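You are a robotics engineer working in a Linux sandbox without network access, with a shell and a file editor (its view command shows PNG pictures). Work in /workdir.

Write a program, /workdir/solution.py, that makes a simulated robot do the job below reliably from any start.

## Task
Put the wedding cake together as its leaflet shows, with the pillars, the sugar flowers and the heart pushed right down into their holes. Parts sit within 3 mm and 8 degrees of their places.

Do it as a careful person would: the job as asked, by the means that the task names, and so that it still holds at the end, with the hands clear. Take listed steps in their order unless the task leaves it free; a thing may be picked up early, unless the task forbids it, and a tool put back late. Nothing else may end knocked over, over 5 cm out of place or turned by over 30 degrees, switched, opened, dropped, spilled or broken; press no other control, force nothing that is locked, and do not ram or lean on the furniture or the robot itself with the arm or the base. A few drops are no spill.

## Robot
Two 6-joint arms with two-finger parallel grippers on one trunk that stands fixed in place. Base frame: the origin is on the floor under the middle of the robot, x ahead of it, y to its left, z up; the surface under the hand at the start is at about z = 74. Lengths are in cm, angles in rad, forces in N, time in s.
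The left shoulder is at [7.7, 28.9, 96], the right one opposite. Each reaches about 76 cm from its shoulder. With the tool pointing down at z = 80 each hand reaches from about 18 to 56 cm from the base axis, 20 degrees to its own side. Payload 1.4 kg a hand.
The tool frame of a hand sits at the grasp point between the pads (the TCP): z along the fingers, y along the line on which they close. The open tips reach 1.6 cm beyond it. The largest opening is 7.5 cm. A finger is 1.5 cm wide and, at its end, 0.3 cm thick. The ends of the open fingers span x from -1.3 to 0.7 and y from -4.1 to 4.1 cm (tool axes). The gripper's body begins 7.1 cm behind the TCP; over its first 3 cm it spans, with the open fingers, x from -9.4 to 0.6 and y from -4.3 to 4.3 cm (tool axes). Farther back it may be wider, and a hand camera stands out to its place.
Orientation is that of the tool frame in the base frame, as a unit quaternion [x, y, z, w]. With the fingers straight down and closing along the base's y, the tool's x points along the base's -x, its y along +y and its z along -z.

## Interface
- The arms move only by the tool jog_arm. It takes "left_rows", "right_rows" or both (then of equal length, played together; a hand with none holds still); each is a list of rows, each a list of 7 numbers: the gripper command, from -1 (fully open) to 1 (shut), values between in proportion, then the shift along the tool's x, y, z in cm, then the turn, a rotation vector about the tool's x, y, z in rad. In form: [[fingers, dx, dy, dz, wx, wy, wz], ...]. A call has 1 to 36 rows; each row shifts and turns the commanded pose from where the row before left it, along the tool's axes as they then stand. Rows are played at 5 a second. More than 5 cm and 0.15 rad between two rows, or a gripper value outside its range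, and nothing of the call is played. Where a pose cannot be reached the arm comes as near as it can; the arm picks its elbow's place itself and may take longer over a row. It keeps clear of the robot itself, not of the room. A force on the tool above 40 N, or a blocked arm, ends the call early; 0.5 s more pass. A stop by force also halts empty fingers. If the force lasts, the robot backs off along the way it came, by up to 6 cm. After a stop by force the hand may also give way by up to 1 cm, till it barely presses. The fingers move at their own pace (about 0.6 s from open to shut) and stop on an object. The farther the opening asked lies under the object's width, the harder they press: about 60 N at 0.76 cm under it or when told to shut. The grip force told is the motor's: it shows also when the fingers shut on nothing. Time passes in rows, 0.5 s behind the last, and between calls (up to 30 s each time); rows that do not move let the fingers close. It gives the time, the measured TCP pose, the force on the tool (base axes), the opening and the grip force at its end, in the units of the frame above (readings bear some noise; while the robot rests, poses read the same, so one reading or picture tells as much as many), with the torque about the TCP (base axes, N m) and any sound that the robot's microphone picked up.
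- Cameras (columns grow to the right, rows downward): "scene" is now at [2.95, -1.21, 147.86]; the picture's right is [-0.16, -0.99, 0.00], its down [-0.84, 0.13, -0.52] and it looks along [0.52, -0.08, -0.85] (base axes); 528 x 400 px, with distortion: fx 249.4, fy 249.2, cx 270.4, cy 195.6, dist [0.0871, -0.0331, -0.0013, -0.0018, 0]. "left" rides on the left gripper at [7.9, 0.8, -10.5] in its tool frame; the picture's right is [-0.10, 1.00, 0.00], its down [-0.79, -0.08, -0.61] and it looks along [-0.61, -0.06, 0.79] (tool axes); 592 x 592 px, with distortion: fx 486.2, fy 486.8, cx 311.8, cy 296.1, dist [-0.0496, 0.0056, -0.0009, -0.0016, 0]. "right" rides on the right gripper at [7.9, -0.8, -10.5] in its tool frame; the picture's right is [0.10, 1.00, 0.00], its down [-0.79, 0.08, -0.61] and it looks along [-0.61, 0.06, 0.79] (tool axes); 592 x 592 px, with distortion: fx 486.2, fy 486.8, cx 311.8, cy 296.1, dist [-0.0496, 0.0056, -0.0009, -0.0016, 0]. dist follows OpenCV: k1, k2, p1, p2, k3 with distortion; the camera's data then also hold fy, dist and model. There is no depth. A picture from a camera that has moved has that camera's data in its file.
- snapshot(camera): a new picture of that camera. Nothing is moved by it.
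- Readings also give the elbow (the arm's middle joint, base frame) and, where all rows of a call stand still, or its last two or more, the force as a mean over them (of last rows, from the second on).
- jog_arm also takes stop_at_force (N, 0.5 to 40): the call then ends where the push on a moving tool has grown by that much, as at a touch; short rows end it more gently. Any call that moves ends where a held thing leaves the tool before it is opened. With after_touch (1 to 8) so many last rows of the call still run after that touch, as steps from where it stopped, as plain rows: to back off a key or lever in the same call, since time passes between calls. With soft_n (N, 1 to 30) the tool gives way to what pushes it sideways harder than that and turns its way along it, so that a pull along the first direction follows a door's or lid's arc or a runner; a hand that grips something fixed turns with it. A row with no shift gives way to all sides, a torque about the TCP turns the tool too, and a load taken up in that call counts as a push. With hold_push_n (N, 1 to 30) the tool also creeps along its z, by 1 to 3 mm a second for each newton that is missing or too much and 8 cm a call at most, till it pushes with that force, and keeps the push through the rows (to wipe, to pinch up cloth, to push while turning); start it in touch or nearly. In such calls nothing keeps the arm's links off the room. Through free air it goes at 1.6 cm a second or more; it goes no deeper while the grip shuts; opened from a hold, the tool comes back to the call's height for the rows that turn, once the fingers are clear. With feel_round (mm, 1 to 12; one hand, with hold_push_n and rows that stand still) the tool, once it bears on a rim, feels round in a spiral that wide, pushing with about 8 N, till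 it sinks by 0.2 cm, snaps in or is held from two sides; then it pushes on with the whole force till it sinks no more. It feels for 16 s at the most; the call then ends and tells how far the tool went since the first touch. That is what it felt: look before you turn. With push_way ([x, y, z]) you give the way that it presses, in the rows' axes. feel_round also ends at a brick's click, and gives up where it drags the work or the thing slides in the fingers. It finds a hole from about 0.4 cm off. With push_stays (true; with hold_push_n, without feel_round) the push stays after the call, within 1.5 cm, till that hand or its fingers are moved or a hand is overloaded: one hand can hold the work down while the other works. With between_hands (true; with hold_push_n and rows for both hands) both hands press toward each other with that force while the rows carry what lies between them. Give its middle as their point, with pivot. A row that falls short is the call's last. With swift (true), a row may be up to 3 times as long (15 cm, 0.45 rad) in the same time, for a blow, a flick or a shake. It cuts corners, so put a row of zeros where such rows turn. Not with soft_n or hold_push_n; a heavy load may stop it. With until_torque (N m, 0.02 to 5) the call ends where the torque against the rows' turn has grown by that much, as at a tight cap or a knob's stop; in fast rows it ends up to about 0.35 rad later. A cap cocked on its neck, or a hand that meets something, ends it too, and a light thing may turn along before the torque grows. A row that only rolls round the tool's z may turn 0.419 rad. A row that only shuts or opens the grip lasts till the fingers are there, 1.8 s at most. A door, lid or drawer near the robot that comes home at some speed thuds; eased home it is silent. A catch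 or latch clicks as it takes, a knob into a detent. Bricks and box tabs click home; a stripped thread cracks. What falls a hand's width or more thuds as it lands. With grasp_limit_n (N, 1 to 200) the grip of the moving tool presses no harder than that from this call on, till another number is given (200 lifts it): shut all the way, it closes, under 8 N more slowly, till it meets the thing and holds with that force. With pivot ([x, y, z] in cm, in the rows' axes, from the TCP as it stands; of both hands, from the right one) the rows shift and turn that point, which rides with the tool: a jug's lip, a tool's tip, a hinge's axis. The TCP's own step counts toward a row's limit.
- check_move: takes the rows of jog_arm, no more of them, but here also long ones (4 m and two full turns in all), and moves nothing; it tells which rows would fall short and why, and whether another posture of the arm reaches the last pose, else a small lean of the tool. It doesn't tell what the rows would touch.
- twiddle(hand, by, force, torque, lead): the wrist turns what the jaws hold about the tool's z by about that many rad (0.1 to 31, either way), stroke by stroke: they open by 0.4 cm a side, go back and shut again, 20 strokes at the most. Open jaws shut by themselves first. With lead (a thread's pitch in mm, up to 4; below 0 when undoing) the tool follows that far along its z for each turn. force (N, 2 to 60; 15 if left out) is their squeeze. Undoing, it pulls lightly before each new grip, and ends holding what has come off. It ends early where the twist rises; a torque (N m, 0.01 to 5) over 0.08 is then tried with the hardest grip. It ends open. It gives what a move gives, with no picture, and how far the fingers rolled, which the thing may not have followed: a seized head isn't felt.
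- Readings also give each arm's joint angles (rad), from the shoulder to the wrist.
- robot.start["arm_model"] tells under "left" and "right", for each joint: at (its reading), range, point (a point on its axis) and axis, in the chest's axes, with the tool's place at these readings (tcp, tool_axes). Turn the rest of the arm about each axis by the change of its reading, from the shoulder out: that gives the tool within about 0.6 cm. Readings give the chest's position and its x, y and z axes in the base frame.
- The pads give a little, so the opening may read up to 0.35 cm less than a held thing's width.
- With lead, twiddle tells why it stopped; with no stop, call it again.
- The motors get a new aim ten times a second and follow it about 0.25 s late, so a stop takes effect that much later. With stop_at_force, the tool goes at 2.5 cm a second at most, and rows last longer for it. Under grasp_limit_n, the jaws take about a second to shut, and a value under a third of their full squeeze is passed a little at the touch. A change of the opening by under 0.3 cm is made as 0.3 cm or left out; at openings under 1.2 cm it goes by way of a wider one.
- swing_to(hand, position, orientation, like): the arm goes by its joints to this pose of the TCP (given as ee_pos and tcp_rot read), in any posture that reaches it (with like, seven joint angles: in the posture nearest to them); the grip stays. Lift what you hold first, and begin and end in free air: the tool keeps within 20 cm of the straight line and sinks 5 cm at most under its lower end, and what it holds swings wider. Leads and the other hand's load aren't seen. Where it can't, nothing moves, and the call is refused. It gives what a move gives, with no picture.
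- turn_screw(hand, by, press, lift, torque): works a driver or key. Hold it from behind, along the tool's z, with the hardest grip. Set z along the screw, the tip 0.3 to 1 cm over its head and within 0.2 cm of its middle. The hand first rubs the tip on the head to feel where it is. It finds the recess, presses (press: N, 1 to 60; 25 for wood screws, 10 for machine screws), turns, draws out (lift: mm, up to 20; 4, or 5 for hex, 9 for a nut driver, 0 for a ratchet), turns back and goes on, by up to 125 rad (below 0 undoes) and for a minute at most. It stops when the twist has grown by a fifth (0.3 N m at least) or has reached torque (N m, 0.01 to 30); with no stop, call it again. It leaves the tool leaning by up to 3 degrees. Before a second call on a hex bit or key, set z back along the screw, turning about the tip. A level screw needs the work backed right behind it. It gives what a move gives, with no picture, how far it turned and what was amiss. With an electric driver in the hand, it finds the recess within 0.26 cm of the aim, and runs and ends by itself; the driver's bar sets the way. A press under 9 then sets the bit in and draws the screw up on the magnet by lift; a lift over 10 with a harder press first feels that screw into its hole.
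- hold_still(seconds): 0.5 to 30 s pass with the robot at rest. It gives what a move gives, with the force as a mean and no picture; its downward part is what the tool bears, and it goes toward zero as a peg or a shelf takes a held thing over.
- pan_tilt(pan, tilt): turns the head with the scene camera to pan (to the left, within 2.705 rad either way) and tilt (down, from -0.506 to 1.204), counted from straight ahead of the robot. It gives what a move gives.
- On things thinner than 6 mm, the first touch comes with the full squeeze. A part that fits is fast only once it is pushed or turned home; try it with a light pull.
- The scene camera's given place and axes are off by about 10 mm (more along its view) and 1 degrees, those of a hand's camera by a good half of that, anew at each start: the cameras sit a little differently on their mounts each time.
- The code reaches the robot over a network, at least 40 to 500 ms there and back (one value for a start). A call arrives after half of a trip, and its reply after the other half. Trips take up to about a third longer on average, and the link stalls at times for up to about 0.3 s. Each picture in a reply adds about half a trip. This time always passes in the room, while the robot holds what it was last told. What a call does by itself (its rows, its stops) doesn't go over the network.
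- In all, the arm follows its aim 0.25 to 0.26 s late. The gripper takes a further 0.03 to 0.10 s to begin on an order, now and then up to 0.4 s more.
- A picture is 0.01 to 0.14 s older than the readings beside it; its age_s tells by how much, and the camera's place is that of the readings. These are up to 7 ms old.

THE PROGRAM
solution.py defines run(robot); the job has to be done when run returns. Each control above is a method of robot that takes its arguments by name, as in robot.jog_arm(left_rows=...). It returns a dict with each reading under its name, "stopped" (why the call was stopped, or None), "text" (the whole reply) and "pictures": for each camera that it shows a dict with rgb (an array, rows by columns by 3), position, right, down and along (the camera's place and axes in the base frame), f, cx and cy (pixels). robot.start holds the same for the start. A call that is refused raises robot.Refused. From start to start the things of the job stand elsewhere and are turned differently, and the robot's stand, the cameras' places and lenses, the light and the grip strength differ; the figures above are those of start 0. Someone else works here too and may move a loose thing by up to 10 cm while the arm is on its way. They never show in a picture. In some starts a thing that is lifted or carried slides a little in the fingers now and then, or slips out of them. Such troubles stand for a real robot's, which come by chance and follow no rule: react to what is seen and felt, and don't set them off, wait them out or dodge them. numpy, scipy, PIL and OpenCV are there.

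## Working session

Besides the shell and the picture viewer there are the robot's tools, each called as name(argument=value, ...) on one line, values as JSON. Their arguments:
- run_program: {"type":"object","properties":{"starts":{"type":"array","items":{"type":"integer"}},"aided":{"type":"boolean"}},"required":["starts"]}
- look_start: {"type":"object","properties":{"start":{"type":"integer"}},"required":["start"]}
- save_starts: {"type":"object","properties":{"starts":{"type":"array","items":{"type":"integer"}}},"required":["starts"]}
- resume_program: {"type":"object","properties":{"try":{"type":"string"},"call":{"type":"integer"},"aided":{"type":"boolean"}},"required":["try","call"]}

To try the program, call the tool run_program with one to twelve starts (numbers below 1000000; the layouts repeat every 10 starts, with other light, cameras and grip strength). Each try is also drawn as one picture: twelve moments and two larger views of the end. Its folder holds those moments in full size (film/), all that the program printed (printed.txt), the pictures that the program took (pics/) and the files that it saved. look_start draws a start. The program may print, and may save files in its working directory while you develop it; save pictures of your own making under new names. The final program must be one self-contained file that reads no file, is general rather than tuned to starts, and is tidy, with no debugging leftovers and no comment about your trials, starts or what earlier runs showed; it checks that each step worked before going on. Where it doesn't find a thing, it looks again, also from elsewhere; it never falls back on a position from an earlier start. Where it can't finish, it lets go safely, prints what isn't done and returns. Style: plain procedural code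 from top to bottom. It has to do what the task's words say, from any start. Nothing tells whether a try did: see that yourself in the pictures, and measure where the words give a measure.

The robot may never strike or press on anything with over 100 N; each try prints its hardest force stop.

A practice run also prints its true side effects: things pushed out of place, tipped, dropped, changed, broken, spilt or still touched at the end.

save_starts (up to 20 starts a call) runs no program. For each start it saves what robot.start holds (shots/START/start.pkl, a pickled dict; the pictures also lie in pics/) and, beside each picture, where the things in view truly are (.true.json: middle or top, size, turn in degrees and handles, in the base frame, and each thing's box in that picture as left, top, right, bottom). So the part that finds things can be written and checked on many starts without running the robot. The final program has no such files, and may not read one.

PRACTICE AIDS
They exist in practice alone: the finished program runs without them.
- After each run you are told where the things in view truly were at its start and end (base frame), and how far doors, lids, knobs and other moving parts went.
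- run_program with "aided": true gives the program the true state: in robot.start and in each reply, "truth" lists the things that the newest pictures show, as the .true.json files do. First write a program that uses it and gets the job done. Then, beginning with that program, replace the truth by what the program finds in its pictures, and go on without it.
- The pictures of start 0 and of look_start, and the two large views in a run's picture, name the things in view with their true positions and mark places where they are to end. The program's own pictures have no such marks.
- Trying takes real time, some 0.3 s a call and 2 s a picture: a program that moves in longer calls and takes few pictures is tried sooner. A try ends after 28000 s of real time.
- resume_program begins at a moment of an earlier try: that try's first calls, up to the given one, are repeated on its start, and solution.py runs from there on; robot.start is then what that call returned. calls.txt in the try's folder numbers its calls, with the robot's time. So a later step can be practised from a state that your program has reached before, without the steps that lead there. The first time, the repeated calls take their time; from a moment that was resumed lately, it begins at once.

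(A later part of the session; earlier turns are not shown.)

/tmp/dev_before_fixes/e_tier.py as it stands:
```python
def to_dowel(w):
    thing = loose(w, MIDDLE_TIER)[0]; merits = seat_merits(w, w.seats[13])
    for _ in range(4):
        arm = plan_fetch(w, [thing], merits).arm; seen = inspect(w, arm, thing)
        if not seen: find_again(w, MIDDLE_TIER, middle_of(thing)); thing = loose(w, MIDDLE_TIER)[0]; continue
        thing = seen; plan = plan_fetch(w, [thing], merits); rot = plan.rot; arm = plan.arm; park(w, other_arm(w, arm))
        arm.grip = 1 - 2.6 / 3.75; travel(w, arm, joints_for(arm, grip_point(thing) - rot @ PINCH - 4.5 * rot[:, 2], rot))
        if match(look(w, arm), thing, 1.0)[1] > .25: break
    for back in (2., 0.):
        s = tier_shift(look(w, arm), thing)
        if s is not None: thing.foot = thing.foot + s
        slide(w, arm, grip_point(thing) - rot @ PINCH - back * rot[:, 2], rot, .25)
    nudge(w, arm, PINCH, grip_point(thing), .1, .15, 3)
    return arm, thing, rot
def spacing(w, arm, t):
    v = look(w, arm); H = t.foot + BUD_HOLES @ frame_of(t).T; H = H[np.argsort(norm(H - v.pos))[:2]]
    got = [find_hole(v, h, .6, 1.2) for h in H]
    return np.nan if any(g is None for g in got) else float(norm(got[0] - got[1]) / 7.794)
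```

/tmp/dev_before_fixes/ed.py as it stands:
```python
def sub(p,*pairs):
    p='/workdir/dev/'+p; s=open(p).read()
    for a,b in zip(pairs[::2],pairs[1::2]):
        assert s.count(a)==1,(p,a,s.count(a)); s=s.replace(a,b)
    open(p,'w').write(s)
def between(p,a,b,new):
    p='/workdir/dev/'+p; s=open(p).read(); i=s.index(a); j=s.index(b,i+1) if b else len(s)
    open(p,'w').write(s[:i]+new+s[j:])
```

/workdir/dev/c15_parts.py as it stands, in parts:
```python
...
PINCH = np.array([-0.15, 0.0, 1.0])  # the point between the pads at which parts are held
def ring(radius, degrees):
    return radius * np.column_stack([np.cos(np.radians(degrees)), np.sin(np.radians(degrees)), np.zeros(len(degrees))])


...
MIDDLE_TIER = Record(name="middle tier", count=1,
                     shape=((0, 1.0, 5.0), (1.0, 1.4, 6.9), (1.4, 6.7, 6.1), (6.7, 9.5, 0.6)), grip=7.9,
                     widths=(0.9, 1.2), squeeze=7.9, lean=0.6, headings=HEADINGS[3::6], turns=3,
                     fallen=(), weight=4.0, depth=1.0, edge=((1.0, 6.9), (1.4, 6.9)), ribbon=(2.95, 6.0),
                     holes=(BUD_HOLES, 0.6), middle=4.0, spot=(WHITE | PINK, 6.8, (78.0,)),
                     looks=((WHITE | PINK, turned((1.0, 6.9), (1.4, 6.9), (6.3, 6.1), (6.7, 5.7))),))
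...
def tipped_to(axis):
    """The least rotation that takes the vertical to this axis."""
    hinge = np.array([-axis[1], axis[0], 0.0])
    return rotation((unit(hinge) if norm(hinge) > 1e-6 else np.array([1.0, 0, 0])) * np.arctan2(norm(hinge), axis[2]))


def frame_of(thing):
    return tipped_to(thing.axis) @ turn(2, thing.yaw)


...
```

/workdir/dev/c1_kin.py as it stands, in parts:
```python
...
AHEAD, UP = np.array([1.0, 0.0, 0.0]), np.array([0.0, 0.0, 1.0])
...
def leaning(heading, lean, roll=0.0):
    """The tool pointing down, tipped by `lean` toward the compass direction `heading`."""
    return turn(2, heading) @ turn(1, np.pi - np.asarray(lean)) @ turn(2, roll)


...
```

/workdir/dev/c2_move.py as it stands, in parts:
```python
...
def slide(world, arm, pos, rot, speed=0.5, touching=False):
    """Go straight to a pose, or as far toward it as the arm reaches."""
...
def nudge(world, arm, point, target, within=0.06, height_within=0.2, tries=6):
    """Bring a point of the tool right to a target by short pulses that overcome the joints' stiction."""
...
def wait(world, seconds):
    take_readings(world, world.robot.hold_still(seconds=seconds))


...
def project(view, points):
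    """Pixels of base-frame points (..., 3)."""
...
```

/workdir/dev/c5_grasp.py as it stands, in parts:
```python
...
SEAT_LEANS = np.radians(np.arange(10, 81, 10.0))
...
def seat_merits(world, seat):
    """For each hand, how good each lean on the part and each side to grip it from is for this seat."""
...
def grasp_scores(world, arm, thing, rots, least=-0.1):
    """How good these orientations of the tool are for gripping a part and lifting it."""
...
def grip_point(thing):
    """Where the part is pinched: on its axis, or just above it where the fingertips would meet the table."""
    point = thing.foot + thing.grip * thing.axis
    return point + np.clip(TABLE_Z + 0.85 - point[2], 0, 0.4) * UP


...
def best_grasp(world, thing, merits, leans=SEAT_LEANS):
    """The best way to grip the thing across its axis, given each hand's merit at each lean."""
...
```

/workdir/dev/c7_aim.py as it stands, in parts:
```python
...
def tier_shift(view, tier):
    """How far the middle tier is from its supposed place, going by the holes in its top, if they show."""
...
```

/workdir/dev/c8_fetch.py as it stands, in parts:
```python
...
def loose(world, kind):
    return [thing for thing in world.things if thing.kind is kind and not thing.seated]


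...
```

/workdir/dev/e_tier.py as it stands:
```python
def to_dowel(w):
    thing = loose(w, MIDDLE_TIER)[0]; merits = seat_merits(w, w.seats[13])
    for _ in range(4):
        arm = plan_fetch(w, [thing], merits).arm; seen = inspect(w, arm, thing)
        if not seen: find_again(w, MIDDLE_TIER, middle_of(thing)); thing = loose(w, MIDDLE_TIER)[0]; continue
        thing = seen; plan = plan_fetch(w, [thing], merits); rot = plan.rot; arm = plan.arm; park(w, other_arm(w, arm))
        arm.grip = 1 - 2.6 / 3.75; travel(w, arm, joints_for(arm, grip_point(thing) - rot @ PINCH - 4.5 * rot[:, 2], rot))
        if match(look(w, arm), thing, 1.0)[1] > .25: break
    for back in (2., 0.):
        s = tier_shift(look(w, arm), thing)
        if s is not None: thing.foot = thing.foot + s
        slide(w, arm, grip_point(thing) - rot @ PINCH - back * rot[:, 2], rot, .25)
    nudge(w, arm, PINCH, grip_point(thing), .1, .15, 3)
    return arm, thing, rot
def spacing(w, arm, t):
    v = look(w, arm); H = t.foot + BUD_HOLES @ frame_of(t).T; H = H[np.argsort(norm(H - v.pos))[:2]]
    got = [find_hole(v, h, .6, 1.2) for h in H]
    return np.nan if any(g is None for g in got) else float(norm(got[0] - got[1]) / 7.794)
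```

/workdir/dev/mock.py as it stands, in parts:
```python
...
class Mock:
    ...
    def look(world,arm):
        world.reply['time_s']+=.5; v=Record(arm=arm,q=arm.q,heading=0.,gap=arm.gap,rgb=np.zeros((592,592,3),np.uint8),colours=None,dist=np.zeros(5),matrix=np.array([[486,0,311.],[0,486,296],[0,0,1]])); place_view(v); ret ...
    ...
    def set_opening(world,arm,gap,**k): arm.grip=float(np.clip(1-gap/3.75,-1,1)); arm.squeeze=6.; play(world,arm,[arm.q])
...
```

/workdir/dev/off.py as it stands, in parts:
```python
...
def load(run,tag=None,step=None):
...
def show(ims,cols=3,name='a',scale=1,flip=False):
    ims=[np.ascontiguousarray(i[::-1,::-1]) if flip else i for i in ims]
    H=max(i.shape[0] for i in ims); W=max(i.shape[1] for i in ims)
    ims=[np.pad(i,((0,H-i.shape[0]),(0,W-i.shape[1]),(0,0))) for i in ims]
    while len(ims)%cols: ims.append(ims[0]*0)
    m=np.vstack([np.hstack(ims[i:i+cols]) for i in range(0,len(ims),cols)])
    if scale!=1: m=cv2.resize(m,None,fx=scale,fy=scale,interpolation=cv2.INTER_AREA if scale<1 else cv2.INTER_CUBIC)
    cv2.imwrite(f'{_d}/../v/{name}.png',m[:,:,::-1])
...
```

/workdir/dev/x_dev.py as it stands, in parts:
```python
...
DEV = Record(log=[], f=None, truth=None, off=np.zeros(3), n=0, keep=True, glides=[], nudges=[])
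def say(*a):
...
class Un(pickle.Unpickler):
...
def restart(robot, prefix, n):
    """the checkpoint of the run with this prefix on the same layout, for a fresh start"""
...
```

View /workdir/v/a.png

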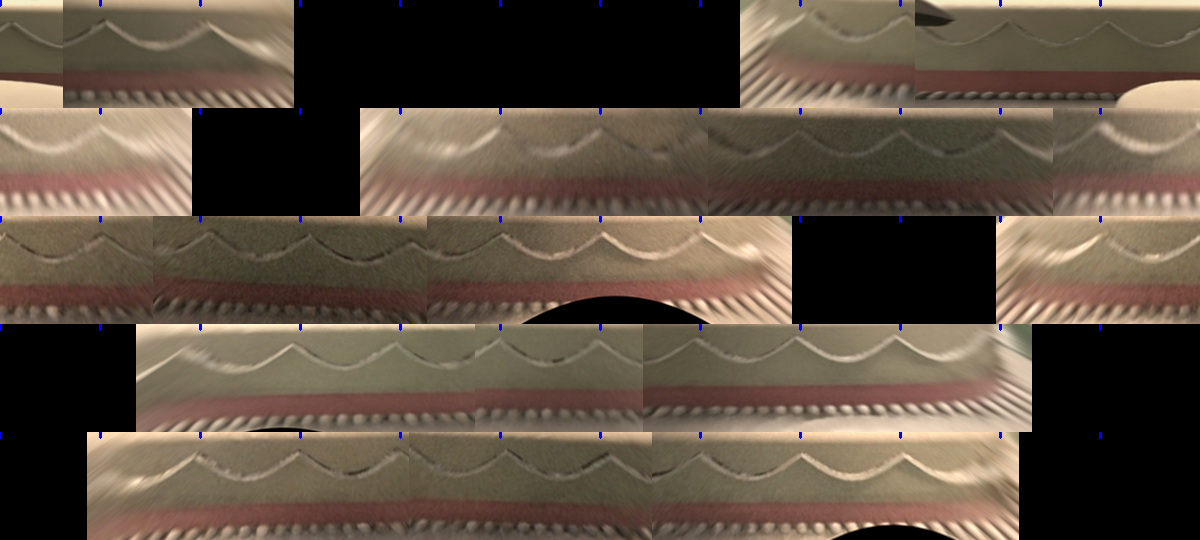

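```bash
cd /workdir; python3 - <<'E'
import json,glob
for s in range(20):
    T={}
    for f in glob.glob('shots/%d/pics/*.true.json'%s):
        j=json.load(open(f)); j=j if isinstance(j,list) else j.get('things',j)
        for t in j: T.setdefault(t['name'],t.get('yaw'))
    if s==0: print(list(T))
    print(s,{k[:12]:v for k,v in T.items() if any(x in k for x in ('tier','block','leaf','heart','rack','stand','tray'))})
E
cat dev/c5_grasp.py
```

```text
['bottom cake tier', 'middle cake tier', 'top cake tier', 'cake pillar', 'pillar collar', 'sugar rose', 'sugar rosebud']
0 {'bottom cake ': -90.0, 'middle cake ': -178.0, 'top cake tie': -170.0}
1 {'bottom cake ': -90.0, 'middle cake ': -82.0, 'top cake tie': 126.0}
2 {'bottom cake ': -90.0, 'middle cake ': -75.0, 'top cake tie': -39.0}
3 {'bottom cake ': -90.0, 'middle cake ': -71.0, 'top cake tie': -147.0}
4 {'bottom cake ': -92.0, 'middle cake ': 86.0, 'top cake tie': 87.0}
5 {'bottom cake ': -90.0, 'middle cake ': -6.0, 'top cake tie': 71.0}
6 {'bottom cake ': -90.0, 'middle cake ': -179.0, 'top cake tie': 62.0}
7 {'bottom cake ': -90.0, 'middle cake ': -82.0, 'top cake tie': 132.0, 'heart topper': -90.0}
8 {'bottom cake ': -90.0, 'middle cake ': 1.0, 'top cake tie': -75.0}
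9 {'bottom cake ': -90.0, 'middle cake ': 86.0, 'top cake tie': -103.0}
10 {'bottom cake ': -90.0, 'middle cake ': -178.0, 'top cake tie': -170.0}
11 {'bottom cake ': -90.0, 'middle cake ': -82.0, 'top cake tie': 126.0}
12 {'bottom cake ': -90.0, 'middle cake ': -75.0, 'top cake tie': -39.0}
13 {'bottom cake ': -90.0, 'middle cake ': -71.0, 'top cake tie': -147.0}
14 {'bottom cake ': -92.0, 'middle cake ': 86.0, 'top cake tie': 87.0}
15 {'bottom cake ': -90.0, 'middle cake ': -6.0, 'top cake tie': 71.0}
16 {'bottom cake ': -90.0, 'middle cake ': -179.0, 'top cake tie': 62.0}
17 {'bottom cake ': -90.0, 'middle cake ': -82.0, 'top cake tie': 132.0}
18 {'bottom cake ': -90.0, 'middle cake ': 1.0, 'top cake tie': -75.0}
19 {'bottom cake ': -90.0, 'middle cake ': 86.0, 'top cake tie': -103.0}


# ---------------------------------------------------------------- choosing postures

SEAT_LEANS = np.radians(np.arange(10, 81, 10.0))
ANY_LEANS = np.radians(np.arange(-170, 181, 10.0))
LYING = 1.2  # the tilt of a flower that rests on its head and the end of its stem


def open_gap(thing):
    return np.clip(thing.widths[1] + 1.4, 2.4, 7.5)


def ease_of(q):
    """A preference for postures away from the joints' limits and from the stretched arm."""
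    return np.minimum(joint_room(q), 0.3) + np.minimum(np.nan_to_num(q[..., 2]), 0.7) \
        - 0.1 * np.nan_to_num(np.abs(q[..., 4:])).sum(-1)


def rate(world, arm, pos, rot, steps, gripped=None, least=-0.1):
    """How good many tool poses are over steps of (rise, way back along the fingers, opening); -9 if they won't do."""
    room = np.full(len(pos), 9.0)
    for rise, back, gap in steps:
        live = room > least
        q = joints_for(arm, pos[live] + rise * UP - back * rot[live, :, 2], rot[live])
        room[live] = np.minimum(room[live], clearance(world, arm, q, gap, gripped))
    return np.where(room > least, np.interp(room, (-1, 0, 0.6), (-3, 0, 1.2)) + ease_of(joints_for(arm, pos, rot)), -9)


def seat_scores(world, arm, seat, foot, rots):
    """How good these orientations of the tool are for putting a part, held with its foot there, into the seat."""
    depth, width = seat.travel, seat.kind.widths[1]
    steps = ((-depth, 0, width + 0.6), (-depth / 2, 0, width), (0, 0, width), (2.2, 0, width), (-depth, 3.5, width + 0.6))
    pos = seat.point - rots @ foot
    elbow_bend = np.nan_to_num(joints_for(arm, pos, rots)[:, 2], nan=1.0)
    return rate(world, arm, pos, rots, steps) - 2.5 * np.maximum(0.6 - elbow_bend, 0)


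def seat_merits(world, seat):
    """For each hand, how good each lean on the part and each side to grip it from is for this seat."""
    kind, merits = seat.kind, {hand: [] for hand in HANDS}
    for lean in SEAT_LEANS:
        rots = leaning(world.cake[2] + kind.headings, lean)
        for hand, arm in world.arms.items():
            scores = seat_scores(world, arm, seat, PINCH - kind.grip * rots[0, 2], rots)
            merits[hand].append(np.tile(scores.reshape(kind.turns, -1).max(0), kind.turns) - 0.8 * abs(lean - kind.lean))
    return {hand: np.array(merit) for hand, merit in merits.items()}


def grasp_scores(world, arm, thing, rots, least=-0.1):
    """How good these orientations of the tool are for gripping a part and lifting it."""
    gap, point = open_gap(thing), grip_point(thing)
    steps = ((0, 0, gap), (0, 2, gap), (0, 4.5, gap), (lift_for(world, thing), 0, thing.widths[1]))
    scores = rate(world, arm, point - rots @ PINCH, rots, steps, point, least) - np.abs(rots[:, 2, 1])
    for place, rot in arm.failed:
        scores -= 2.5 * np.exp(-(norm(place - point) / 3) ** 2 - (norm(rots[:, :, 2] - rot[:, 2]) / 0.5) ** 2)
    return scores


def grip_point(thing):
    """Where the part is pinched: on its axis, or just above it where the fingertips would meet the table."""
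    point = thing.foot + thing.grip * thing.axis
    return point + np.clip(TABLE_Z + 0.85 - point[2], 0, 0.4) * UP


def lift_for(world, thing):
    """How far the thing has to be lifted to come clear of its holder."""
    return 1.5 + max(support_at(world, grip_point(thing) + UP) - thing.foot[2], 0)


def best_grasp(world, thing, merits, leans=SEAT_LEANS):
    """The best way to grip the thing across its axis, given each hand's merit at each lean."""
    best = Record(score=-9.0, thing=thing)
    for hand, merit in merits.items():
        arm, useful = world.arms[hand], merit > -4
        if useful.any():
            rots = frame_of(thing) @ leaning(thing.kind.headings, leans[:, None])[useful]
            scores = grasp_scores(world, arm, thing, rots) + merit[useful]
            if scores.max() > best.score:
                best = Record(score=scores.max(), thing=thing, arm=arm, rot=rots[scores.argmax()],
                              grip=thing.grip, widths=thing.widths)
    return best


def grasp_to_lay_down(world, thing):
    """The best grip that only serves to lay the part down elsewhere."""
    slant = np.abs(ANY_LEANS - LYING * (thing.kind in FLOWERS) - 0.15)
    slant = np.minimum(slant, np.abs(ANY_LEANS + LYING - 0.15))
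    merit = np.tile(3 - 1.5 * np.maximum(slant[:, None] - 0.65, 0), len(thing.kind.headings))
    return best_grasp(world, thing, dict.fromkeys(HANDS, merit), ANY_LEANS)


def grasp_in_corner(world, thing):
    """Such a grip for a part that is hemmed in: askew, by a flower's stem, or brushing what is beside it."""
    best, kind = Record(score=-9.0, thing=thing), thing.kind
    across = frame_of(thing) @ leaning(HEADINGS, ANY_LEANS[:, None]).reshape(-1, 3, 3)
    ways = [(kind.grip, kind.widths, 0.0)] + [(kind.grip, kind.widths, 0.45), (1.0, (0.5, 0.6), 0.0)] * (kind in FLOWERS)
    for grip, widths, skew in ways:
        trial = Record(**dict(vars(thing), grip=grip, widths=widths))
        rots = across @ rotation(world.random.uniform(-1, 1, (len(across), 3)) * [skew, 0.1, skew])
        for arm in world.arms.values():
            scores = grasp_scores(world, arm, trial, rots, -0.6) + 2 - np.abs(rots[:, :, 1] @ thing.axis)
            if scores.max() > best.score:
                best = Record(score=scores.max(), thing=thing, arm=arm, rot=rots[scores.argmax()], grip=grip, widths=widths)
    return best
```

```bash
cd /workdir; python3 - <<'E'
exec(open('/workdir/dev/ed.py').read())
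sub('c5_grasp.py','''    for place, rot in arm.failed:
        scores -= 2.5''','''    if thing.kind is MIDDLE_TIER:  # it stands about square to the table and gives least when pinched on a diagonal
        scores += 3 * (scores > 0.5) * (1 - np.exp(-(rots[:, 0, 1] * rots[:, 1, 1] / 0.3) ** 2))
    for place, rot in arm.failed:
        scores -= 2.5''')
E
cat > dev/e50.py <<'E'
def run(robot):
    w = restart(robot, '047', 13); arm, thing, rot = to_dowel(w)
    gf = lambda: '%.2f/%.1f' % (arm.gap, arm.squeeze)
    def tz():
        look(w, arm); t = [t for t in DEV.truth if 'middle' in t['name']]
        return (t[0]['centre'][2] - arm.pos[2], t[0].get('tilt', 0), t[0]['yaw']) if t else (np.nan,) * 3
    say('closing', np.degrees(np.arctan2(rot[1, 1], rot[0, 1])), 'rel', (np.degrees(np.arctan2(rot[1, 1], rot[0, 1])) - tz()[2]) % 180, arm.name, 'lean', np.arccos(-rot[2, 2]))
    s0 = spacing(w, arm, thing); dent = 0; home = arm.pos.copy(); lifts = 0
    for i, (L, a) in enumerate([(7.9, 5.5), (7.9, 3.1), (7.9, 4.6)] * 4 + [(4, 3.1), (3, 3.0), (5, 2.9)]):
        set_opening(w, arm, a, grasp_limit_n=200); wait(w, .5); g = arm.gap
        set_opening(w, arm, 0, grasp_limit_n=L); r = [gf()]; F = [0, arm.squeeze]
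        if arm.gap > max(1.055, .92 + arm.squeeze / 79): r.append('WIDE')
        else:
          while len(F) < 4 or max(F[-2:]) > 13:
            if arm.squeeze > 13 and (arm.gap < 0.9 or F[-2] > 13): r.append('BAD'); break
            wait(w, .5); F.append(arm.squeeze); r.append(gf())
          if 'BAD' not in r and (np.mean(F[-2:]) < 4.3 and lifts < 2 or L < 7):
            lifts += 1; z0 = tz()[0]; arm.weight = 4.; slide(w, arm, home + 2.2 * UP, rot, .25); z1 = tz()[0]
            slide(w, arm, home + 2.2 * UP + 2 * rot[:, 1], rot, .4); wait(w, 20); slide(w, arm, home + 2.2 * UP, rot, .4); z2, tilt, _ = tz()
            r.append('LIFT %.2f %.2f tilt %s %s' % (z1 - z0, z2 - z0, tilt, gf()))
            slide(w, arm, home + .1 * UP, rot, .2); arm.weight = 0; set_opening(w, arm, 2.6, grasp_limit_n=200)
            slide(w, arm, home - 2 * rot[:, 2], rot, .25); s = tier_shift(look(w, arm), thing); thing.foot = thing.foot + s
            slide(w, arm, grip_point(thing) - rot @ PINCH, rot, .25); nudge(w, arm, PINCH, grip_point(thing), .1, .15, 3); home = arm.pos.copy()
        if max(F) > 19 or arm.gap < .93:
            set_opening(w, arm, 2.6); wait(w, 2); dent = 1 - spacing(w, arm, thing) / s0; r.append('dent %.0f' % (100 * dent))
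        say('L', L, '%.1f' % g, *r)
        if not dent < .06: break
    arm.grip = 1 - 2.8 / 3.75; slide(w, arm, arm.pos - 5 * rot[:, 2], rot, .3)
E
./mk dev/e_tier.py dev/e50.py
```

```text
(no output)
```

run_program(starts=[50,55,56,53,52], aided=true)

```text
start 50: the program ran to its end; ended at 57 s after 30 calls; force stops 0; side effects: cake mid broken; picture: runs/067_start50/film.png
truly, at the start (base frame, cm): bottom cake tier middle [53.3, -3.4, 78.1], turned -90.0 degrees; middle cake tier middle [59.9, 18.2, 78.7], turned -178.0 degrees; top cake tier middle [45.4, 23.3, 76.6], turned -170.0 degrees; cake pillar middle [42.8, 34.1, 80.7], turned -94.0 degrees; pillar collar middle [38.7, 12.3, 74.8], turned 71.0 degrees; cake pillar middle [48.8, 33.7, 80.7], turned -94.0 degrees; pillar collar middle [37.6, 23.2, 74.8], turned 8.0 degrees; cake pillar middle [54.8, 33.3, 80.7], turned -94.0 degrees; pillar collar middle [32.5, 21.8, 74.8], turned -141.0 degrees; sugar rose middle [46.5, -48.7, 76.1], turned 143.0 degrees; sugar rose middle [57.9, -33.7, 76.1], turned 170.0 degrees; sugar rose middle [38.6, -54.9, 76.2], turned -23.0 degrees; sugar rose middle [35.1, 2.2, 76.2], turned -28.0 degrees; sugar rose middle [55.8, -38.5, 75.0], turned -112.0 degrees; sugar rose middle [47.3, -56.7, 76.2], turned -161.0 degrees; sugar rosebud middle [33.5, -33.8, 76.0], turned 93.0 degrees
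truly, at the end (base frame, cm): bottom cake tier middle [53.3, -3.4, 78.1], turned -90.0 degrees; middle cake tier middle [59.9, 18.2, 78.7], turned -178.0 degrees; top cake tier middle [45.4, 23.3, 76.6], turned -170.0 degrees; cake pillar middle [42.8, 34.1, 80.7], turned -94.0 degrees; pillar collar middle [38.7, 12.3, 74.8], turned 71.0 degrees; cake pillar middle [48.8, 33.7, 80.7], turned -94.0 degrees; pillar collar middle [37.6, 23.2, 74.8], turned 8.0 degrees; cake pillar middle [54.8, 33.3, 80.7], turned -94.0 degrees; pillar collar middle [32.5, 21.8, 74.8], turned -141.0 degrees; sugar rose middle [46.5, -48.7, 76.1], turned 143.0 degrees; sugar rose middle [57.9, -33.7, 76.1], turned 170.0 degrees; sugar rose middle [38.6, -54.9, 76.2], turned -23.0 degrees; sugar rose middle [35.1, 2.2, 76.2], turned -28.0 degrees; sugar rose middle [55.8, -38.5, 75.0], turned -112.0 degrees; sugar rose middle [47.3, -56.7, 76.2], turned -161.0 degrees; sugar rosebud middle [33.5, -33.8, 76.0], turned 93.0 degrees

start 55: the program ran to its end; ended at 146 s after 83 calls; force stops 0; side effects: none; picture: runs/067_start55/film.png
truly, at the start (base frame, cm): bottom cake tier middle [40.5, -5.0, 78.1], turned -90.0 degrees; middle cake tier middle [58.8, 17.4, 78.7], turned -6.0 degrees; top cake tier middle [30.5, 12.9, 76.6], turned 71.0 degrees; cake pillar middle [27.2, 23.9, 80.7], turned -90.0 degrees; pillar collar middle [22.7, 8.2, 74.8], turned -106.0 degrees; cake pillar middle [33.2, 23.9, 80.7], turned -90.0 degrees; pillar collar middle [30.2, 44.8, 74.8], turned 12.0 degrees; cake pillar middle [39.2, 23.8, 80.7], turned -90.0 degrees; pillar collar middle [46.1, 39.4, 74.8], turned -31.0 degrees; sugar rose middle [23.5, -22.2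, 76.2], turned 71.0 degrees; sugar rose middle [21.0, -45.2, 76.2], turned 115.0 degrees; sugar rose middle [25.1, -36.7, 77.0], turned 132.0 degrees; sugar rose middle [39.1, -57.3, 75.3], turned 33.0 degrees; sugar rose middle [34.0, -35.1, 77.0], turned 150.0 degrees; sugar rose middle [44.7, -37.7, 76.2], turned -124.0 degrees; sugar rosebud middle [31.9, -13.7, 75.4], turned 132.0 degrees
truly, at the end (base frame, cm): bottom cake tier middle [40.5, -5.0, 78.1], turned -90.0 degrees; middle cake tier middle [58.8, 17.3, 78.7], turned -7.0 degrees; top cake tier middle [30.5, 12.9, 76.6], turned 71.0 degrees; cake pillar middle [27.2, 23.9, 80.7], turned -90.0 degrees; pillar collar middle [22.7, 8.2, 74.8], turned -106.0 degrees; cake pillar middle [33.2, 23.9, 80.7], turned -90.0 degrees; cake pillar middle [39.2, 23.8, 80.7], turned -90.0 degrees; sugar rose middle [23.5, -22.2, 76.2], turned 71.0 degrees; sugar rose middle [21.0, -45.2, 76.2], turned 115.0 degrees; sugar rose middle [25.1, -36.7, 77.0], turned 132.0 degrees; sugar rose middle [39.1, -57.3, 75.3], turned 33.0 degrees; sugar rose middle [34.0, -35.1, 77.0], turned 150.0 degrees; sugar rose middle [44.7, -37.7, 76.2], turned -124.0 degrees; sugar rosebud middle [31.9, -13.7, 75.4], turned 132.0 degrees; sugar rosebud middle [26.7, -48.7, 76.0], turned -30.0 degrees; sugar rosebud middle [45.2, -32.6, 76.0], turned -129.0 degrees

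start 56: the program ran to its end; ended at 259 s after 129 calls; force stops 0; side effects: none; picture: runs/067_start56/film.png
truly, at the start (base frame, cm): bottom cake tier middle [49.3, 6.1, 78.1], turned -90.0 degrees; middle cake tier middle [63.0, 28.4, 78.7], turned -179.0 degrees; top cake tier middle [49.8, 24.4, 76.6], turned 62.0 degrees; cake pillar middle [36.1, 37.4, 80.7], turned -88.0 degrees; pillar collar middle [31.5, 29.7, 74.8], turned -158.0 degrees; cake pillar middle [42.1, 37.7, 80.7], turned -88.0 degrees; pillar collar middle [37.5, 24.1, 74.8], turned 128.0 degrees; cake pillar middle [48.1, 37.9, 80.7], turned -88.0 degrees; pillar collar middle [30.2, 13.3, 74.8], turned -157.0 degrees; sugar rose middle [32.3, 6.9, 76.2], turned 127.0 degrees; sugar rose middle [48.2, -36.0, 75.3], turned -177.0 degrees; sugar rose middle [27.6, -26.1, 76.2], turned 63.0 degrees; sugar rose middle [45.5, -10.3, 76.2], turned -50.0 degrees; sugar rose middle [28.0, -14.4, 76.2], turned -105.0 degrees; sugar rose middle [49.7, -29.3, 75.0], turned -101.0 degrees; sugar rosebud middle [31.4, -0.1, 76.1], turned 132.0 degrees
truly, at the end (base frame, cm): bottom cake tier middle [49.3, 6.1, 78.1], turned -90.0 degrees; middle cake tier middle [63.4, 28.4, 78.7], turned -171.0 degrees; top cake tier middle [49.8, 24.4, 76.6], turned 62.0 degrees; cake pillar middle [36.1, 37.4, 80.7], turned -88.0 degrees; pillar collar middle [31.5, 29.7, 74.8], turned -158.0 degrees; cake pillar middle [42.1, 37.7, 80.7], turned -88.0 degrees; pillar collar middle [37.5, 24.1, 74.8], turned 128.0 degrees; cake pillar middle [48.1, 37.9, 80.7], turned -88.0 degrees; pillar collar middle [30.2, 13.3, 74.8], turned -157.0 degrees; sugar rose middle [32.3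, 6.9, 76.2], turned 127.0 degrees; sugar rose middle [48.2, -36.0, 75.3], turned -177.0 degrees; sugar rose middle [27.6, -26.1, 76.2], turned 63.0 degrees; sugar rose middle [45.5, -10.3, 76.2], turned -50.0 degrees; sugar rose middle [28.0, -14.4, 76.2], turned -105.0 degrees; sugar rose middle [49.7, -29.3, 75.0], turned -101.0 degrees; sugar rosebud middle [31.4, -0.1, 76.1], turned 132.0 degrees

start 53: the program ran to its end; ended at 202 s after 101 calls; force stops 0; side effects: none; picture: runs/067_start53/film.png
truly, at the start (base frame, cm): bottom cake tier middle [45.5, -5.0, 78.1], turned -90.0 degrees; middle cake tier middle [50.0, 17.9, 78.7], turned -71.0 degrees; top cake tier middle [31.9, 24.1, 76.6], turned -147.0 degrees; cake pillar middle [37.3, 36.9, 80.7], turned -97.0 degrees; pillar collar middle [62.3, 21.3, 74.8], turned -114.0 degrees; cake pillar middle [43.2, 36.2, 80.7], turned -97.0 degrees; pillar collar middle [32.2, 10.3, 74.8], turned 9.0 degrees; cake pillar middle [49.2, 35.6, 80.7], turned -97.0 degrees; pillar collar middle [29.9, 35.9, 74.8], turned 8.0 degrees; sugar rose middle [49.6, -43.0, 76.2], turned 149.0 degrees; sugar rose middle [50.2, -24.1, 76.2], turned -104.0 degrees; sugar rose middle [28.6, -50.0, 75.0], turned -96.0 degrees; sugar rose middle [27.5, 4.6, 76.2], turned -7.0 degrees; sugar rose middle [32.9, -42.2, 76.1], turned 58.0 degrees; sugar rose middle [43.8, -28.0, 77.0], turned -90.0 degrees; sugar rosebud middle [28.7, -4.0, 76.1], turned -23.0 degrees
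truly, at the end (base frame, cm): bottom cake tier middle [52.8, -5.1, 78.1], turned -90.0 degrees; middle cake tier middle [49.2, 17.9, 78.7], turned -64.0 degrees; top cake tier middle [31.9, 24.1, 76.6], turned -147.0 degrees; cake pillar middle [37.3, 36.9, 80.7], turned -97.0 degrees; pillar collar middle [62.3, 21.3, 74.8], turned -114.0 degrees; cake pillar middle [43.2, 36.2, 80.7], turned -97.0 degrees; pillar collar middle [32.2, 10.3, 74.8], turned 9.0 degrees; cake pillar middle [49.2, 35.6, 80.7], turned -97.0 degrees; pillar collar middle [29.9, 35.9, 74.8], turned 8.0 degrees; sugar rose middle [49.6, -43.0, 76.2], turned 149.0 degrees; sugar rose middle [28.6, -50.0, 75.0], turned -96.0 degrees; sugar rose middle [27.5, 4.6, 76.2], turned -7.0 degrees; sugar rose middle [32.9, -42.2, 76.1], turned 58.0 degrees; sugar rosebud middle [28.7, -4.0, 76.1], turned -23.0 degrees; sugar rosebud middle [41.6, -50.2, 76.0], turned -54.0 degrees; large sugar rose middle [27.0, -46.7, 75.8], turned -26.0 degrees

start 52: the program ran to its end; ended at 303 s after 150 calls; force stops 0; side effects: none; picture: runs/067_start52/film.png
truly, at the start (base frame, cm): bottom cake tier middle [45.5, -5.0, 78.1], turned -90.0 degrees; middle cake tier middle [54.3, 17.5, 78.7], turned -75.0 degrees; top cake tier middle [39.0, 44.4, 76.6], turned -39.0 degrees; cake pillar middle [44.7, 33.6, 80.7], turned -94.0 degrees; pillar collar middle [28.5, 3.5, 74.8], turned -63.0 degrees; cake pillar middle [50.7, 33.1, 80.7], turned -94.0 degrees; pillar collar middle [27.7, -13.3, 74.8], turned -153.0 degrees; cake pillar middle [56.7, 32.7, 80.7], turned -94.0 degrees; pillar collar middle [37.6, 23.7, 74.8], turned -106.0 degrees; sugar rose middle [28.5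, -42.4, 76.2], turned -42.0 degrees; sugar rose middle [51.3, -49.3, 76.2], turned 26.0 degrees; sugar rose middle [29.4, -50.6, 76.1], turned -25.0 degrees; sugar rose middle [26.7, -19.2, 76.2], turned -113.0 degrees; sugar rose middle [43.6, -55.1, 75.3], turned -152.0 degrees; sugar rose middle [43.8, -49.7, 76.2], turned 21.0 degrees; sugar rosebud middle [27.0, -37.7, 76.0], turned 91.0 degrees
truly, at the end (base frame, cm): bottom cake tier middle [45.5, -5.0, 78.1], turned -90.0 degrees; middle cake tier middle [52.7, 19.0, 78.7], turned -70.0 degrees; cake pillar middle [44.7, 33.6, 80.7], turned -94.0 degrees; pillar collar middle [28.5, 3.5, 74.8], turned -63.0 degrees; cake pillar middle [50.7, 33.1, 80.7], turned -94.0 degrees; pillar collar middle [27.7, -13.3, 74.8], turned -153.0 degrees; cake pillar middle [56.7, 32.7, 80.7], turned -94.0 degrees; pillar collar middle [37.6, 23.7, 74.8], turned -106.0 degrees; sugar rose middle [28.5, -42.4, 76.2], turned -42.0 degrees; sugar rose middle [51.3, -49.3, 76.2], turned 26.0 degrees; sugar rose middle [29.4, -50.6, 76.1], turned -25.0 degrees; sugar rose middle [26.7, -19.2, 76.2], turned -113.0 degrees; sugar rose middle [43.6, -55.1, 75.3], turned -152.0 degrees; sugar rose middle [43.8, -49.7, 76.2], turned 21.0 degrees; sugar rosebud middle [27.0, -37.7, 76.0], turned 91.0 degrees; sugar rosebud middle [49.7, -30.9, 76.0], turned -165.0 degrees
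```

```bash
cd /workdir; for s in 50 55 56 53 52; do echo "-- $s"; grep -Ev '^restart|inspect|yaw|^FETCH' runs/067_start$s/log.txt | cut -c1-130; done
```

```text
-- 50
closing 92.89 rel 90.89 left lean 0.70
L 7.90 5.5 0.99/4.7 0.99/4.8 0.99/4.4
L 7.90 3.1 0.84/27.6 BAD dent 8
-- 55
closing 143.14 rel 149.14 left lean 0.70
L 7.90 5.5 1.06/4.5 WIDE
L 7.90 3.1 0.95/5.1 0.97/7.1 0.98/7.3
L 7.90 4.6 1.00/5.9 1.00/5.8 1.00/5.4
L 7.90 5.5 1.01/5.2 1.01/4.8 1.01/5.3
L 7.90 3.1 1.03/4.9 1.03/4.3 1.02/4.7
L 7.90 4.6 1.14/6.5 WIDE
L 7.90 5.5 1.01/5.2 1.01/5.0 1.01/4.5
L 7.90 3.1 1.00/4.3 1.01/4.8 1.01/5.1
L 7.90 4.6 1.03/5.6 1.02/5.0 1.02/4.7
L 7.90 5.5 1.01/5.4 1.01/5.0 1.01/5.3
L 7.90 3.1 1.03/4.4 1.03/4.6 1.02/4.5
L 7.90 4.6 1.13/6.1 WIDE
L 4 3.1 1.07/2.2 WIDE
L 3 3.0 1.16/3.7 WIDE
L 5 2.9 1.13/5.8 WIDE
-- 56
closing 31.14 rel 30.14 left lean 0.70
L 7.90 5.4 1.01/5.1 1.01/4.7 1.01/4.9
L 7.90 3.1 1.08/4.5 WIDE
L 7.90 4.6 1.01/4.8 1.04/4.6 1.04/4.7
L 7.90 5.5 1.01/5.6 1.01/5.2 1.01/5.4
L 7.90 3.1 1.04/4.6 1.04/4.9 1.04/4.1
L 7.90 4.6 1.15/6.4 WIDE
L 7.90 5.5 1.01/5.0 1.01/4.7 1.01/4.8
L 7.90 3.1 1.04/3.9 1.04/3.5 1.04/3.7 LIFT -0.27 -0.67 tilt 1 1.01/4.4
L 7.90 4.6 1.04/4.8 1.04/3.4 1.04/3.8 LIFT -0.21 -0.20 tilt 1 1.01/5.1
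L 7.90 5.5 1.04/6.2 1.01/4.8 1.01/4.9
L 7.90 3.1 1.01/4.4 1.01/4.1 1.01/4.6
L 7.90 4.6 1.04/4.6 1.04/4.3 1.04/4.2
L 4 3.1 1.12/5.7 WIDE
L 3 3.0 1.15/2.4 WIDE
L 5 2.8 1.01/3.7 1.01/4.3 1.01/4.4 LIFT -0.11 -0.11 tilt 0 1.01/4.2
-- 53
closing 138.55 rel 29.55 right lean 0.70
L 7.90 5.5 1.14/6.3 WIDE
L 7.90 3.1 1.14/3.8 WIDE
L 7.90 4.6 1.00/7.2 0.97/6.2 0.97/6.3
L 7.90 5.5 1.01/6.4 1.00/5.6 0.99/5.9
L 7.90 3.1 1.13/6.1 WIDE
L 7.90 4.6 1.03/6.0 1.01/4.5 1.01/4.7
L 7.90 5.5 1.01/6.0 0.99/5.5 0.99/5.8
L 7.90 3.1 1.03/6.7 1.00/5.3 1.00/5.3
L 7.90 4.6 1.13/7.1 WIDE
L 7.90 5.5 1.01/6.3 1.00/5.6 1.00/5.0
L 7.90 3.1 1.14/21.2 0.96/7.5 0.96/7.6 dent 3
L 7.90 4.6 1.00/7.0 0.97/6.2 0.97/6.1
!! jog_arm 153.70 stopped in row 6 (right hand): the held thing left the tool; the commanded pose is now the ['stopped in row 6 (r
L 4 3.1 1.01/2.3 1.03/3.5 1.03/3.4 LIFT -1.44 -3.95 tilt 0 0.00/30.7
L 3 3.0 1.16/2.6 WIDE
L 5 2.9 1.07/2.6 WIDE
-- 52
closing 134.53 rel 29.53 left lean 0.70
L 7.90 5.5 1.00/3.6 1.00/4.0 1.00/4.8
!! jog_arm 55.90 stopped in row 2 (left hand): the held thing left the tool; the commanded pose is now the  ['stopped in row 2 (le
L 7.90 3.1 1.02/3.5 1.02/4.0 1.00/3.8 LIFT -1.28 -3.99 tilt 0 0.00/42.1
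L 7.90 4.6 0.97/4.1 0.99/4.3 0.99/4.1 LIFT -0.26 -2.21 tilt 0 0.97/3.7
L 7.90 5.5 1.12/7.3 WIDE
L 7.90 3.1 1.02/5.3 1.00/3.8 1.00/3.9
L 7.90 4.6 1.02/4.1 1.00/3.6 1.00/3.7
L 7.90 5.5 0.97/4.1 0.97/5.2 0.97/5.0
L 7.90 3.1 0.97/5.5 0.97/5.4 0.97/5.0
L 7.90 4.6 0.97/5.9 0.96/5.3 0.96/4.8
L 7.90 5.5 1.03/3.9 1.02/5.8 1.00/4.6
L 7.90 3.1 1.00/3.7 1.00/3.8 1.00/4.2
L 7.90 4.6 1.00/3.8 1.00/3.8 1.00/3.6
!! jog_arm 214.00 stopped in row 6 (left hand): the held thing left the tool; the commanded pose is now the  ['stopped in row 6 (l
L 4 3.1 1.03/2.4 1.03/2.8 1.03/2.4 LIFT -1.51 -3.30 tilt 0 0.00/34.4
L 3 3.0 1.17/3.4 WIDE
!! jog_arm 264.90 stopped in row 5 (left hand): the held thing left the tool; the commanded pose is now the  ['stopped in row 5 (l
L 5 2.9 1.05/1.9 1.05/1.5 1.05/2.3 LIFT -1.99 -3.04 tilt 0 0.00/29.4
```

```bash
cd /workdir; dev/o <<'E'
for s in (80,81,82,83,94,85,86,87,88,89):
    d,_=Un(open('runs/066_start%d/w13.pkl'%s,'rb')).load(); w=Record(**d)
    t=loose(w,MIDDLE_TIER)[0]; t.yaw=load('066_start%d'%s,'last',13)[0].thing[3]
    merits=seat_merits(w,w.seats[13]); p=best_grasp(w,t,merits)
    print(s,p.arm.name,round(p.score,2),'closing',np.degrees(np.arctan2(p.rot[1,1],p.rot[0,1])).round(),'lean',np.arccos(-p.rot[2,2]).round(2))
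    if s==80:
        for h,arm in w.arms.items():
            print(h,merits[h][:,:2].T)
            rots=frame_of(t)@leaning(t.kind.headings,SEAT_LEANS[:,None])
            print(np.degrees(np.arctan2(rots[0,:,1,1],rots[0,:,0,1])))
            print(grasp_scores(w,arm,t,rots.reshape(-1,3,3),-2).reshape(rots.shape[:2]).T)
E
```

```text
80 left 5.92 closing 33.0 lean 1.05
left [[-9.34 -9.2  -9.06 -9.08 -9.22  1.65  1.52  1.4 ]
 [-9.34 -9.2  -9.06  2.11  1.97  1.83  1.69  1.55]]
[ 152.7 -147.3  -87.3  -27.3   32.7   92.7]
[[-9.   -9.   -9.   -9.   -9.   -9.   -9.   -9.  ]
 [-9.   -9.   -9.   -9.   -9.   -9.   -9.   -9.  ]
 [-9.   -9.   -9.   -9.   -9.   -9.   -9.   -9.  ]
 [-9.   -9.   -9.   -9.   -9.   -9.   -9.   -9.  ]
 [-9.    4.17  4.41  4.33  4.28  4.27 -2.15 -9.  ]
 [-9.    1.83  1.87  1.8   1.76  1.08 -0.3  -2.04]]
right [[-9.34 -9.2   1.94  2.12  1.98  1.84  1.7   1.56]
 [-9.34 -9.2  -9.06 -9.08  1.45  1.65  1.5   1.34]]
[ 152.7 -147.3  -87.3  -27.3   32.7   92.7]
[[-9. -9. -9. -9. -9. -9. -9. -9.]
 [-9. -9. -9. -9. -9. -9. -9. -9.]
 [-9. -9. -9. -9. -9. -9. -9. -9.]
 [-9. -9. -9. -9. -9. -9. -9. -9.]
 [-9. -9. -9. -9. -9. -9. -9. -9.]
 [-9. -9. -9. -9. -9. -9. -9. -9.]]
81 left 6.46 closing 128.0 lean 0.52
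82 left 6.38 closing 134.0 lean 0.7
83 right 6.36 closing 139.0 lean 0.7
94 left 6.18 closing 116.0 lean 0.7
85 left 6.21 closing 143.0 lean 0.7
86 left 6.21 closing 31.0 lean 0.7
87 left 5.89 closing 68.0 lean 0.87
88 left 6.49 closing 31.0 lean 0.52
89 left 6.39 closing 56.0 lean 0.7
```

```bash
cd /workdir; W=190 dev/st 066_start82 17 '^FETCH' 30; echo; W=170 dev/st 066_start94 13 '^FETCH|^    turn|quality|holes' 75
```

```text
=== CHECKPOINT 17 call 1047 t 2106.30 cpu 134.58
  back off right -9.00 [2.59 2.87 3.33 3.90 4.57 5.12]
  inspect right (rosebud [29.49 -34.38 74.58] [-.34 .92 .19] 0.00 0.57) was [27.80 -31.43 77.18] 
  plan -7.00 2 False t 2129.10
  inspect right (rosebud [29.41 -34.29 74.53] [-.30 .93 .21] 0.00 0.65) was [28.41 -31.43 75.20] 
  plan -7.01 2 False t 2142.30
  inspect right (rosebud [29.45 -34.25 74.59] [-.30 .93 .19] 0.00 0.64) was [28.44 -31.31 75.19] 
  plan -7.03 2 False t 2155.40
  inspect right (rosebud [29.47 -34.23 74.63] [-.37 .91 .18] 0.00 0.63) was [28.48 -31.26 75.19] 
  plan -7.03 2 False t 2166.90
  inspect right (rosebud [29.34 -34.26 74.53] [-.30 .93 .21] 0.00 0.66) was [28.29 -31.31 75.20] 
  plan -7.01 2 False t 2180.40
  inspect right (rosebud [29.38 -34.33 74.49] [-.30 .93 .23] 0.00 0.67) was [28.38 -31.28 75.20] 
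  plan -0.01 2 right2 t 2196.60
  last look [-.16 .04 .03] 0.58 1.00
  last look [-.02 -.04 .02] 0.55 1.00
  at grip [-.38 -.22 .43] [-2.70 1.20 5.70]
  not reached
  back off right -0.74 [.11 .94 1.73 2.29 2.85 3.41]
  inspect right (rosebud [29.48 -34.30 74.44] [-.30 .93 .23] 0.00 0.70) was [28.24 -31.36 75.26] 
  plan -7.03 2 False t 2241.00
  inspect right (rosebud [29.37 -34.28 74.55] [-.30 .93 .20] 0.00 0.69) was [28.52 -31.34 75.18] 
  plan -7.03 2 False t 2252.80
  inspect right (rosebud [29.36 -34.25 74.59] [-.30 .93 .19] 0.00 0.69) was [28.40 -31.30 75.18] 
  plan -7.03 2 False t 2266.60
  inspect right (rosebud [29.50 -34.29 74.56] [-.30 .93 .19] 0.00 0.68) was [28.39 -31.26 75.20] 
  plan -7.01 2 False t 2281.00
RESULT 17 rosebud False

=== CHECKPOINT 13 call 928 t 1622.50 cpu 104.57
  inspect left (middle tier [58.13 23.53 74.03] [.00 .00 1.00] 0.00 0.83) was [58.17 23.57 77.99] 
  yaw 56.46
  plan 3.69 0 left t 1642.10
  last look [-.35 -.32 .05] 0.82 0.61
  last look [.04 .07 -.04] 0.76 0.60
  at grip [-.02 -.10 -.01] [-2.30 .70 -.50]
  pinch 1.03/6.7 1.00/5.2 1.00/4.8 1.00/4.2 1.00/4.3
  pinch 1.03/5.2 1.00/4.9 1.00/4.3 1.00/4.4 0.97/8.4
  lifted gap 0.95 7.10 lean 0.70 pinch [-.20 .00 1.08] 
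  over (2.12 -32.08) t 1679.90
  watch ([.63 .75 -.19] 25.27 2.59) t 1687.30
    sight r [.01 -.01 -.00] -0.07 moved [.24 -.20 .04] tip [.50 .36 1.86] axis [.08 .14 .99]
  watch ([.92 .33 -.22] 25.83 2.35) t 1691.30
    sight r [.01 .03 .08] 0.41 moved [.10 -.26 .03] tip [.63 .06 1.97] axis [.08 .14 .99]
  watch ([-.12 .98 -.18] 25.07 2.36) t 1697.50
    sight r [.12 .08 .25] 0.41 moved [.21 .02 -.05] tip [.88 .12 1.99] axis [.08 .15 .99]
   aim 0 miss [.53 -.21 .27] twist [.01 .01 -.01] doubt 0.04 
    sight r [.12 .08 .25] 0.42 moved [.07 .01 .02] tip [.83 .17 2.95] axis [.06 .16 .98]
  watch ([.96 -.20 -.22] 28.04 2.09) t 1709.80
    sight r [.11 .36 .17] 0.41 moved [.03 .14 .01] tip [.76 .29 2.81] axis [.08 .14 .99]
   aim 1 miss [.42 -.04 1.10] twist [-.00 .00 -.01] doubt 0.04 
    sight r [.11 .36 .17] 0.41 moved [-.01 -.06 -.00] tip [.12 .33 1.29] axis [.10 .14 .98]
  watch ([.17 .96 -.22] 28.63 1.23) t 1720.40
    sight r [-.01 .02 .07] 0.41 moved [.30 -.05 .03] tip [.42 .30 1.29] axis [.08 .14 .99]
   aim 2 miss [.09 -.04 .00] twist [-.00 .00 -.02] doubt 0.04 
   sunk [.50 -.33 -.48] [5.40 -2.50 -1.80] 0.95 
   preload [.71 -.15 -.38] [.00 -2.30 -1.10] 0.95 
   caged [.20 -.71 -.38] [1.20 -2.30 .00] 1.46 
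   (level [.03 .03 1.00]) [-.17 -.74 -.71] [-2.90 2.50 -1.70] 1.46 
  TRY 0 [.07 -.36 -.39] IN 1.46 t 1731.00
  SITS None 
  SITS None 
  SITS None 
  SITS None 
  SITS None 
  SITS None 
  SITS None 
  TAKE BACK
  at grip [-.00 -.00 .04] [.50 -.80 .60]
  pinch 1.08/7.0 hangs
  pinch 1.40/6.7 hangs
  pinch 1.11/5.7 hangs
  pinch 1.22/9.0 hangs
  pinch 1.38/6.0 hangs
  pinch 1.32/6.9 hangs
  pinch 1.35/6.4 hangs
  pinch 1.35/5.5 1.16/8.7 1.08/5.4 1.08/5.0 1.08/4.6
  pinch 1.35/6.4 hangs
  pinch 1.19/15.3 hangs
  pinch 1.32/5.7 1.00/20.1
  pinch 1.35/8.3 hangs
  pinch 1.32/9.4 hangs
  pinch 1.35/7.0 hangs
  lifted gap 2.62 0.00 lean 0.66 pinch [-.44 -.00 .87] 
  PUT FAILED False 2.62
  follow cake [-.64 -3.20 .00] 0.23 3
  follow cake [-2.72 1.20 -.40] 0.24 3
  follow cake [8.24 -.16 .00] 0.17 3
  follow cake [1.76 3.92 .00] 0.21 3
  FIND AGAIN middle tier [54.85 3.92 98.67] 1
  candidates ()
  candidates ()
  FIND AGAIN middle tier None 1
  candidates ((middle tier [63.28 -40.33 80.03] 0.25))
  inspect right (middle tier [64.42 -21.45 78.43] [.00 .00 1.00] 0.00 0.07) was [63.41 -20.92 80.99] 
  FIND AGAIN middle tier [63.41 -20.92 80.99] 1
  candidates ()
  candidates ()
  inspect right (middle tier [64.10 -22.47 78.18] [.00 .00 1.00] 0.00 0.02) was [63.43 -21.57 80.96] 
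  FIND AGAIN middle tier [63.43 -21.57 80.96] 1
  candidates ()
  candidates ()
  FIND AGAIN middle tier None 1
  candidates ()
```

```bash
cd /workdir; dev/o <<'E'
V=load('066_start94','sight tier sits',13)
print([v.tag for v in V])
ims=[]
for v in V[:12]:
    im=v.rgb.copy()
    if v.tag=='sight':
        for m in v.marks: cv2.circle(im,tuple(int(x) for x in project(v,m[None])[0]),3,(0,0,255),1)
        f,a=v.fit
        P=f+(ring(6.0,np.arange(0,360,6))+2.95*UP)@tipped_to(a).T@v.squash
        for p in project(v,P): cv2.circle(im,(int(p[0]),int(p[1])),1,(0,255,0),-1)
    ims.append(im[::-1,::-1][100:,:])
show(ims,4,scale=.62)
E
```

```text
['sight', 'sight', 'sight', 'sight', 'sight', 'sight', 'sight', 'tier', 'tier', 'tier', 'tier', 'sits', 'sits', 'sits', 'sits', 'sits', 'sits', 'sits']
```

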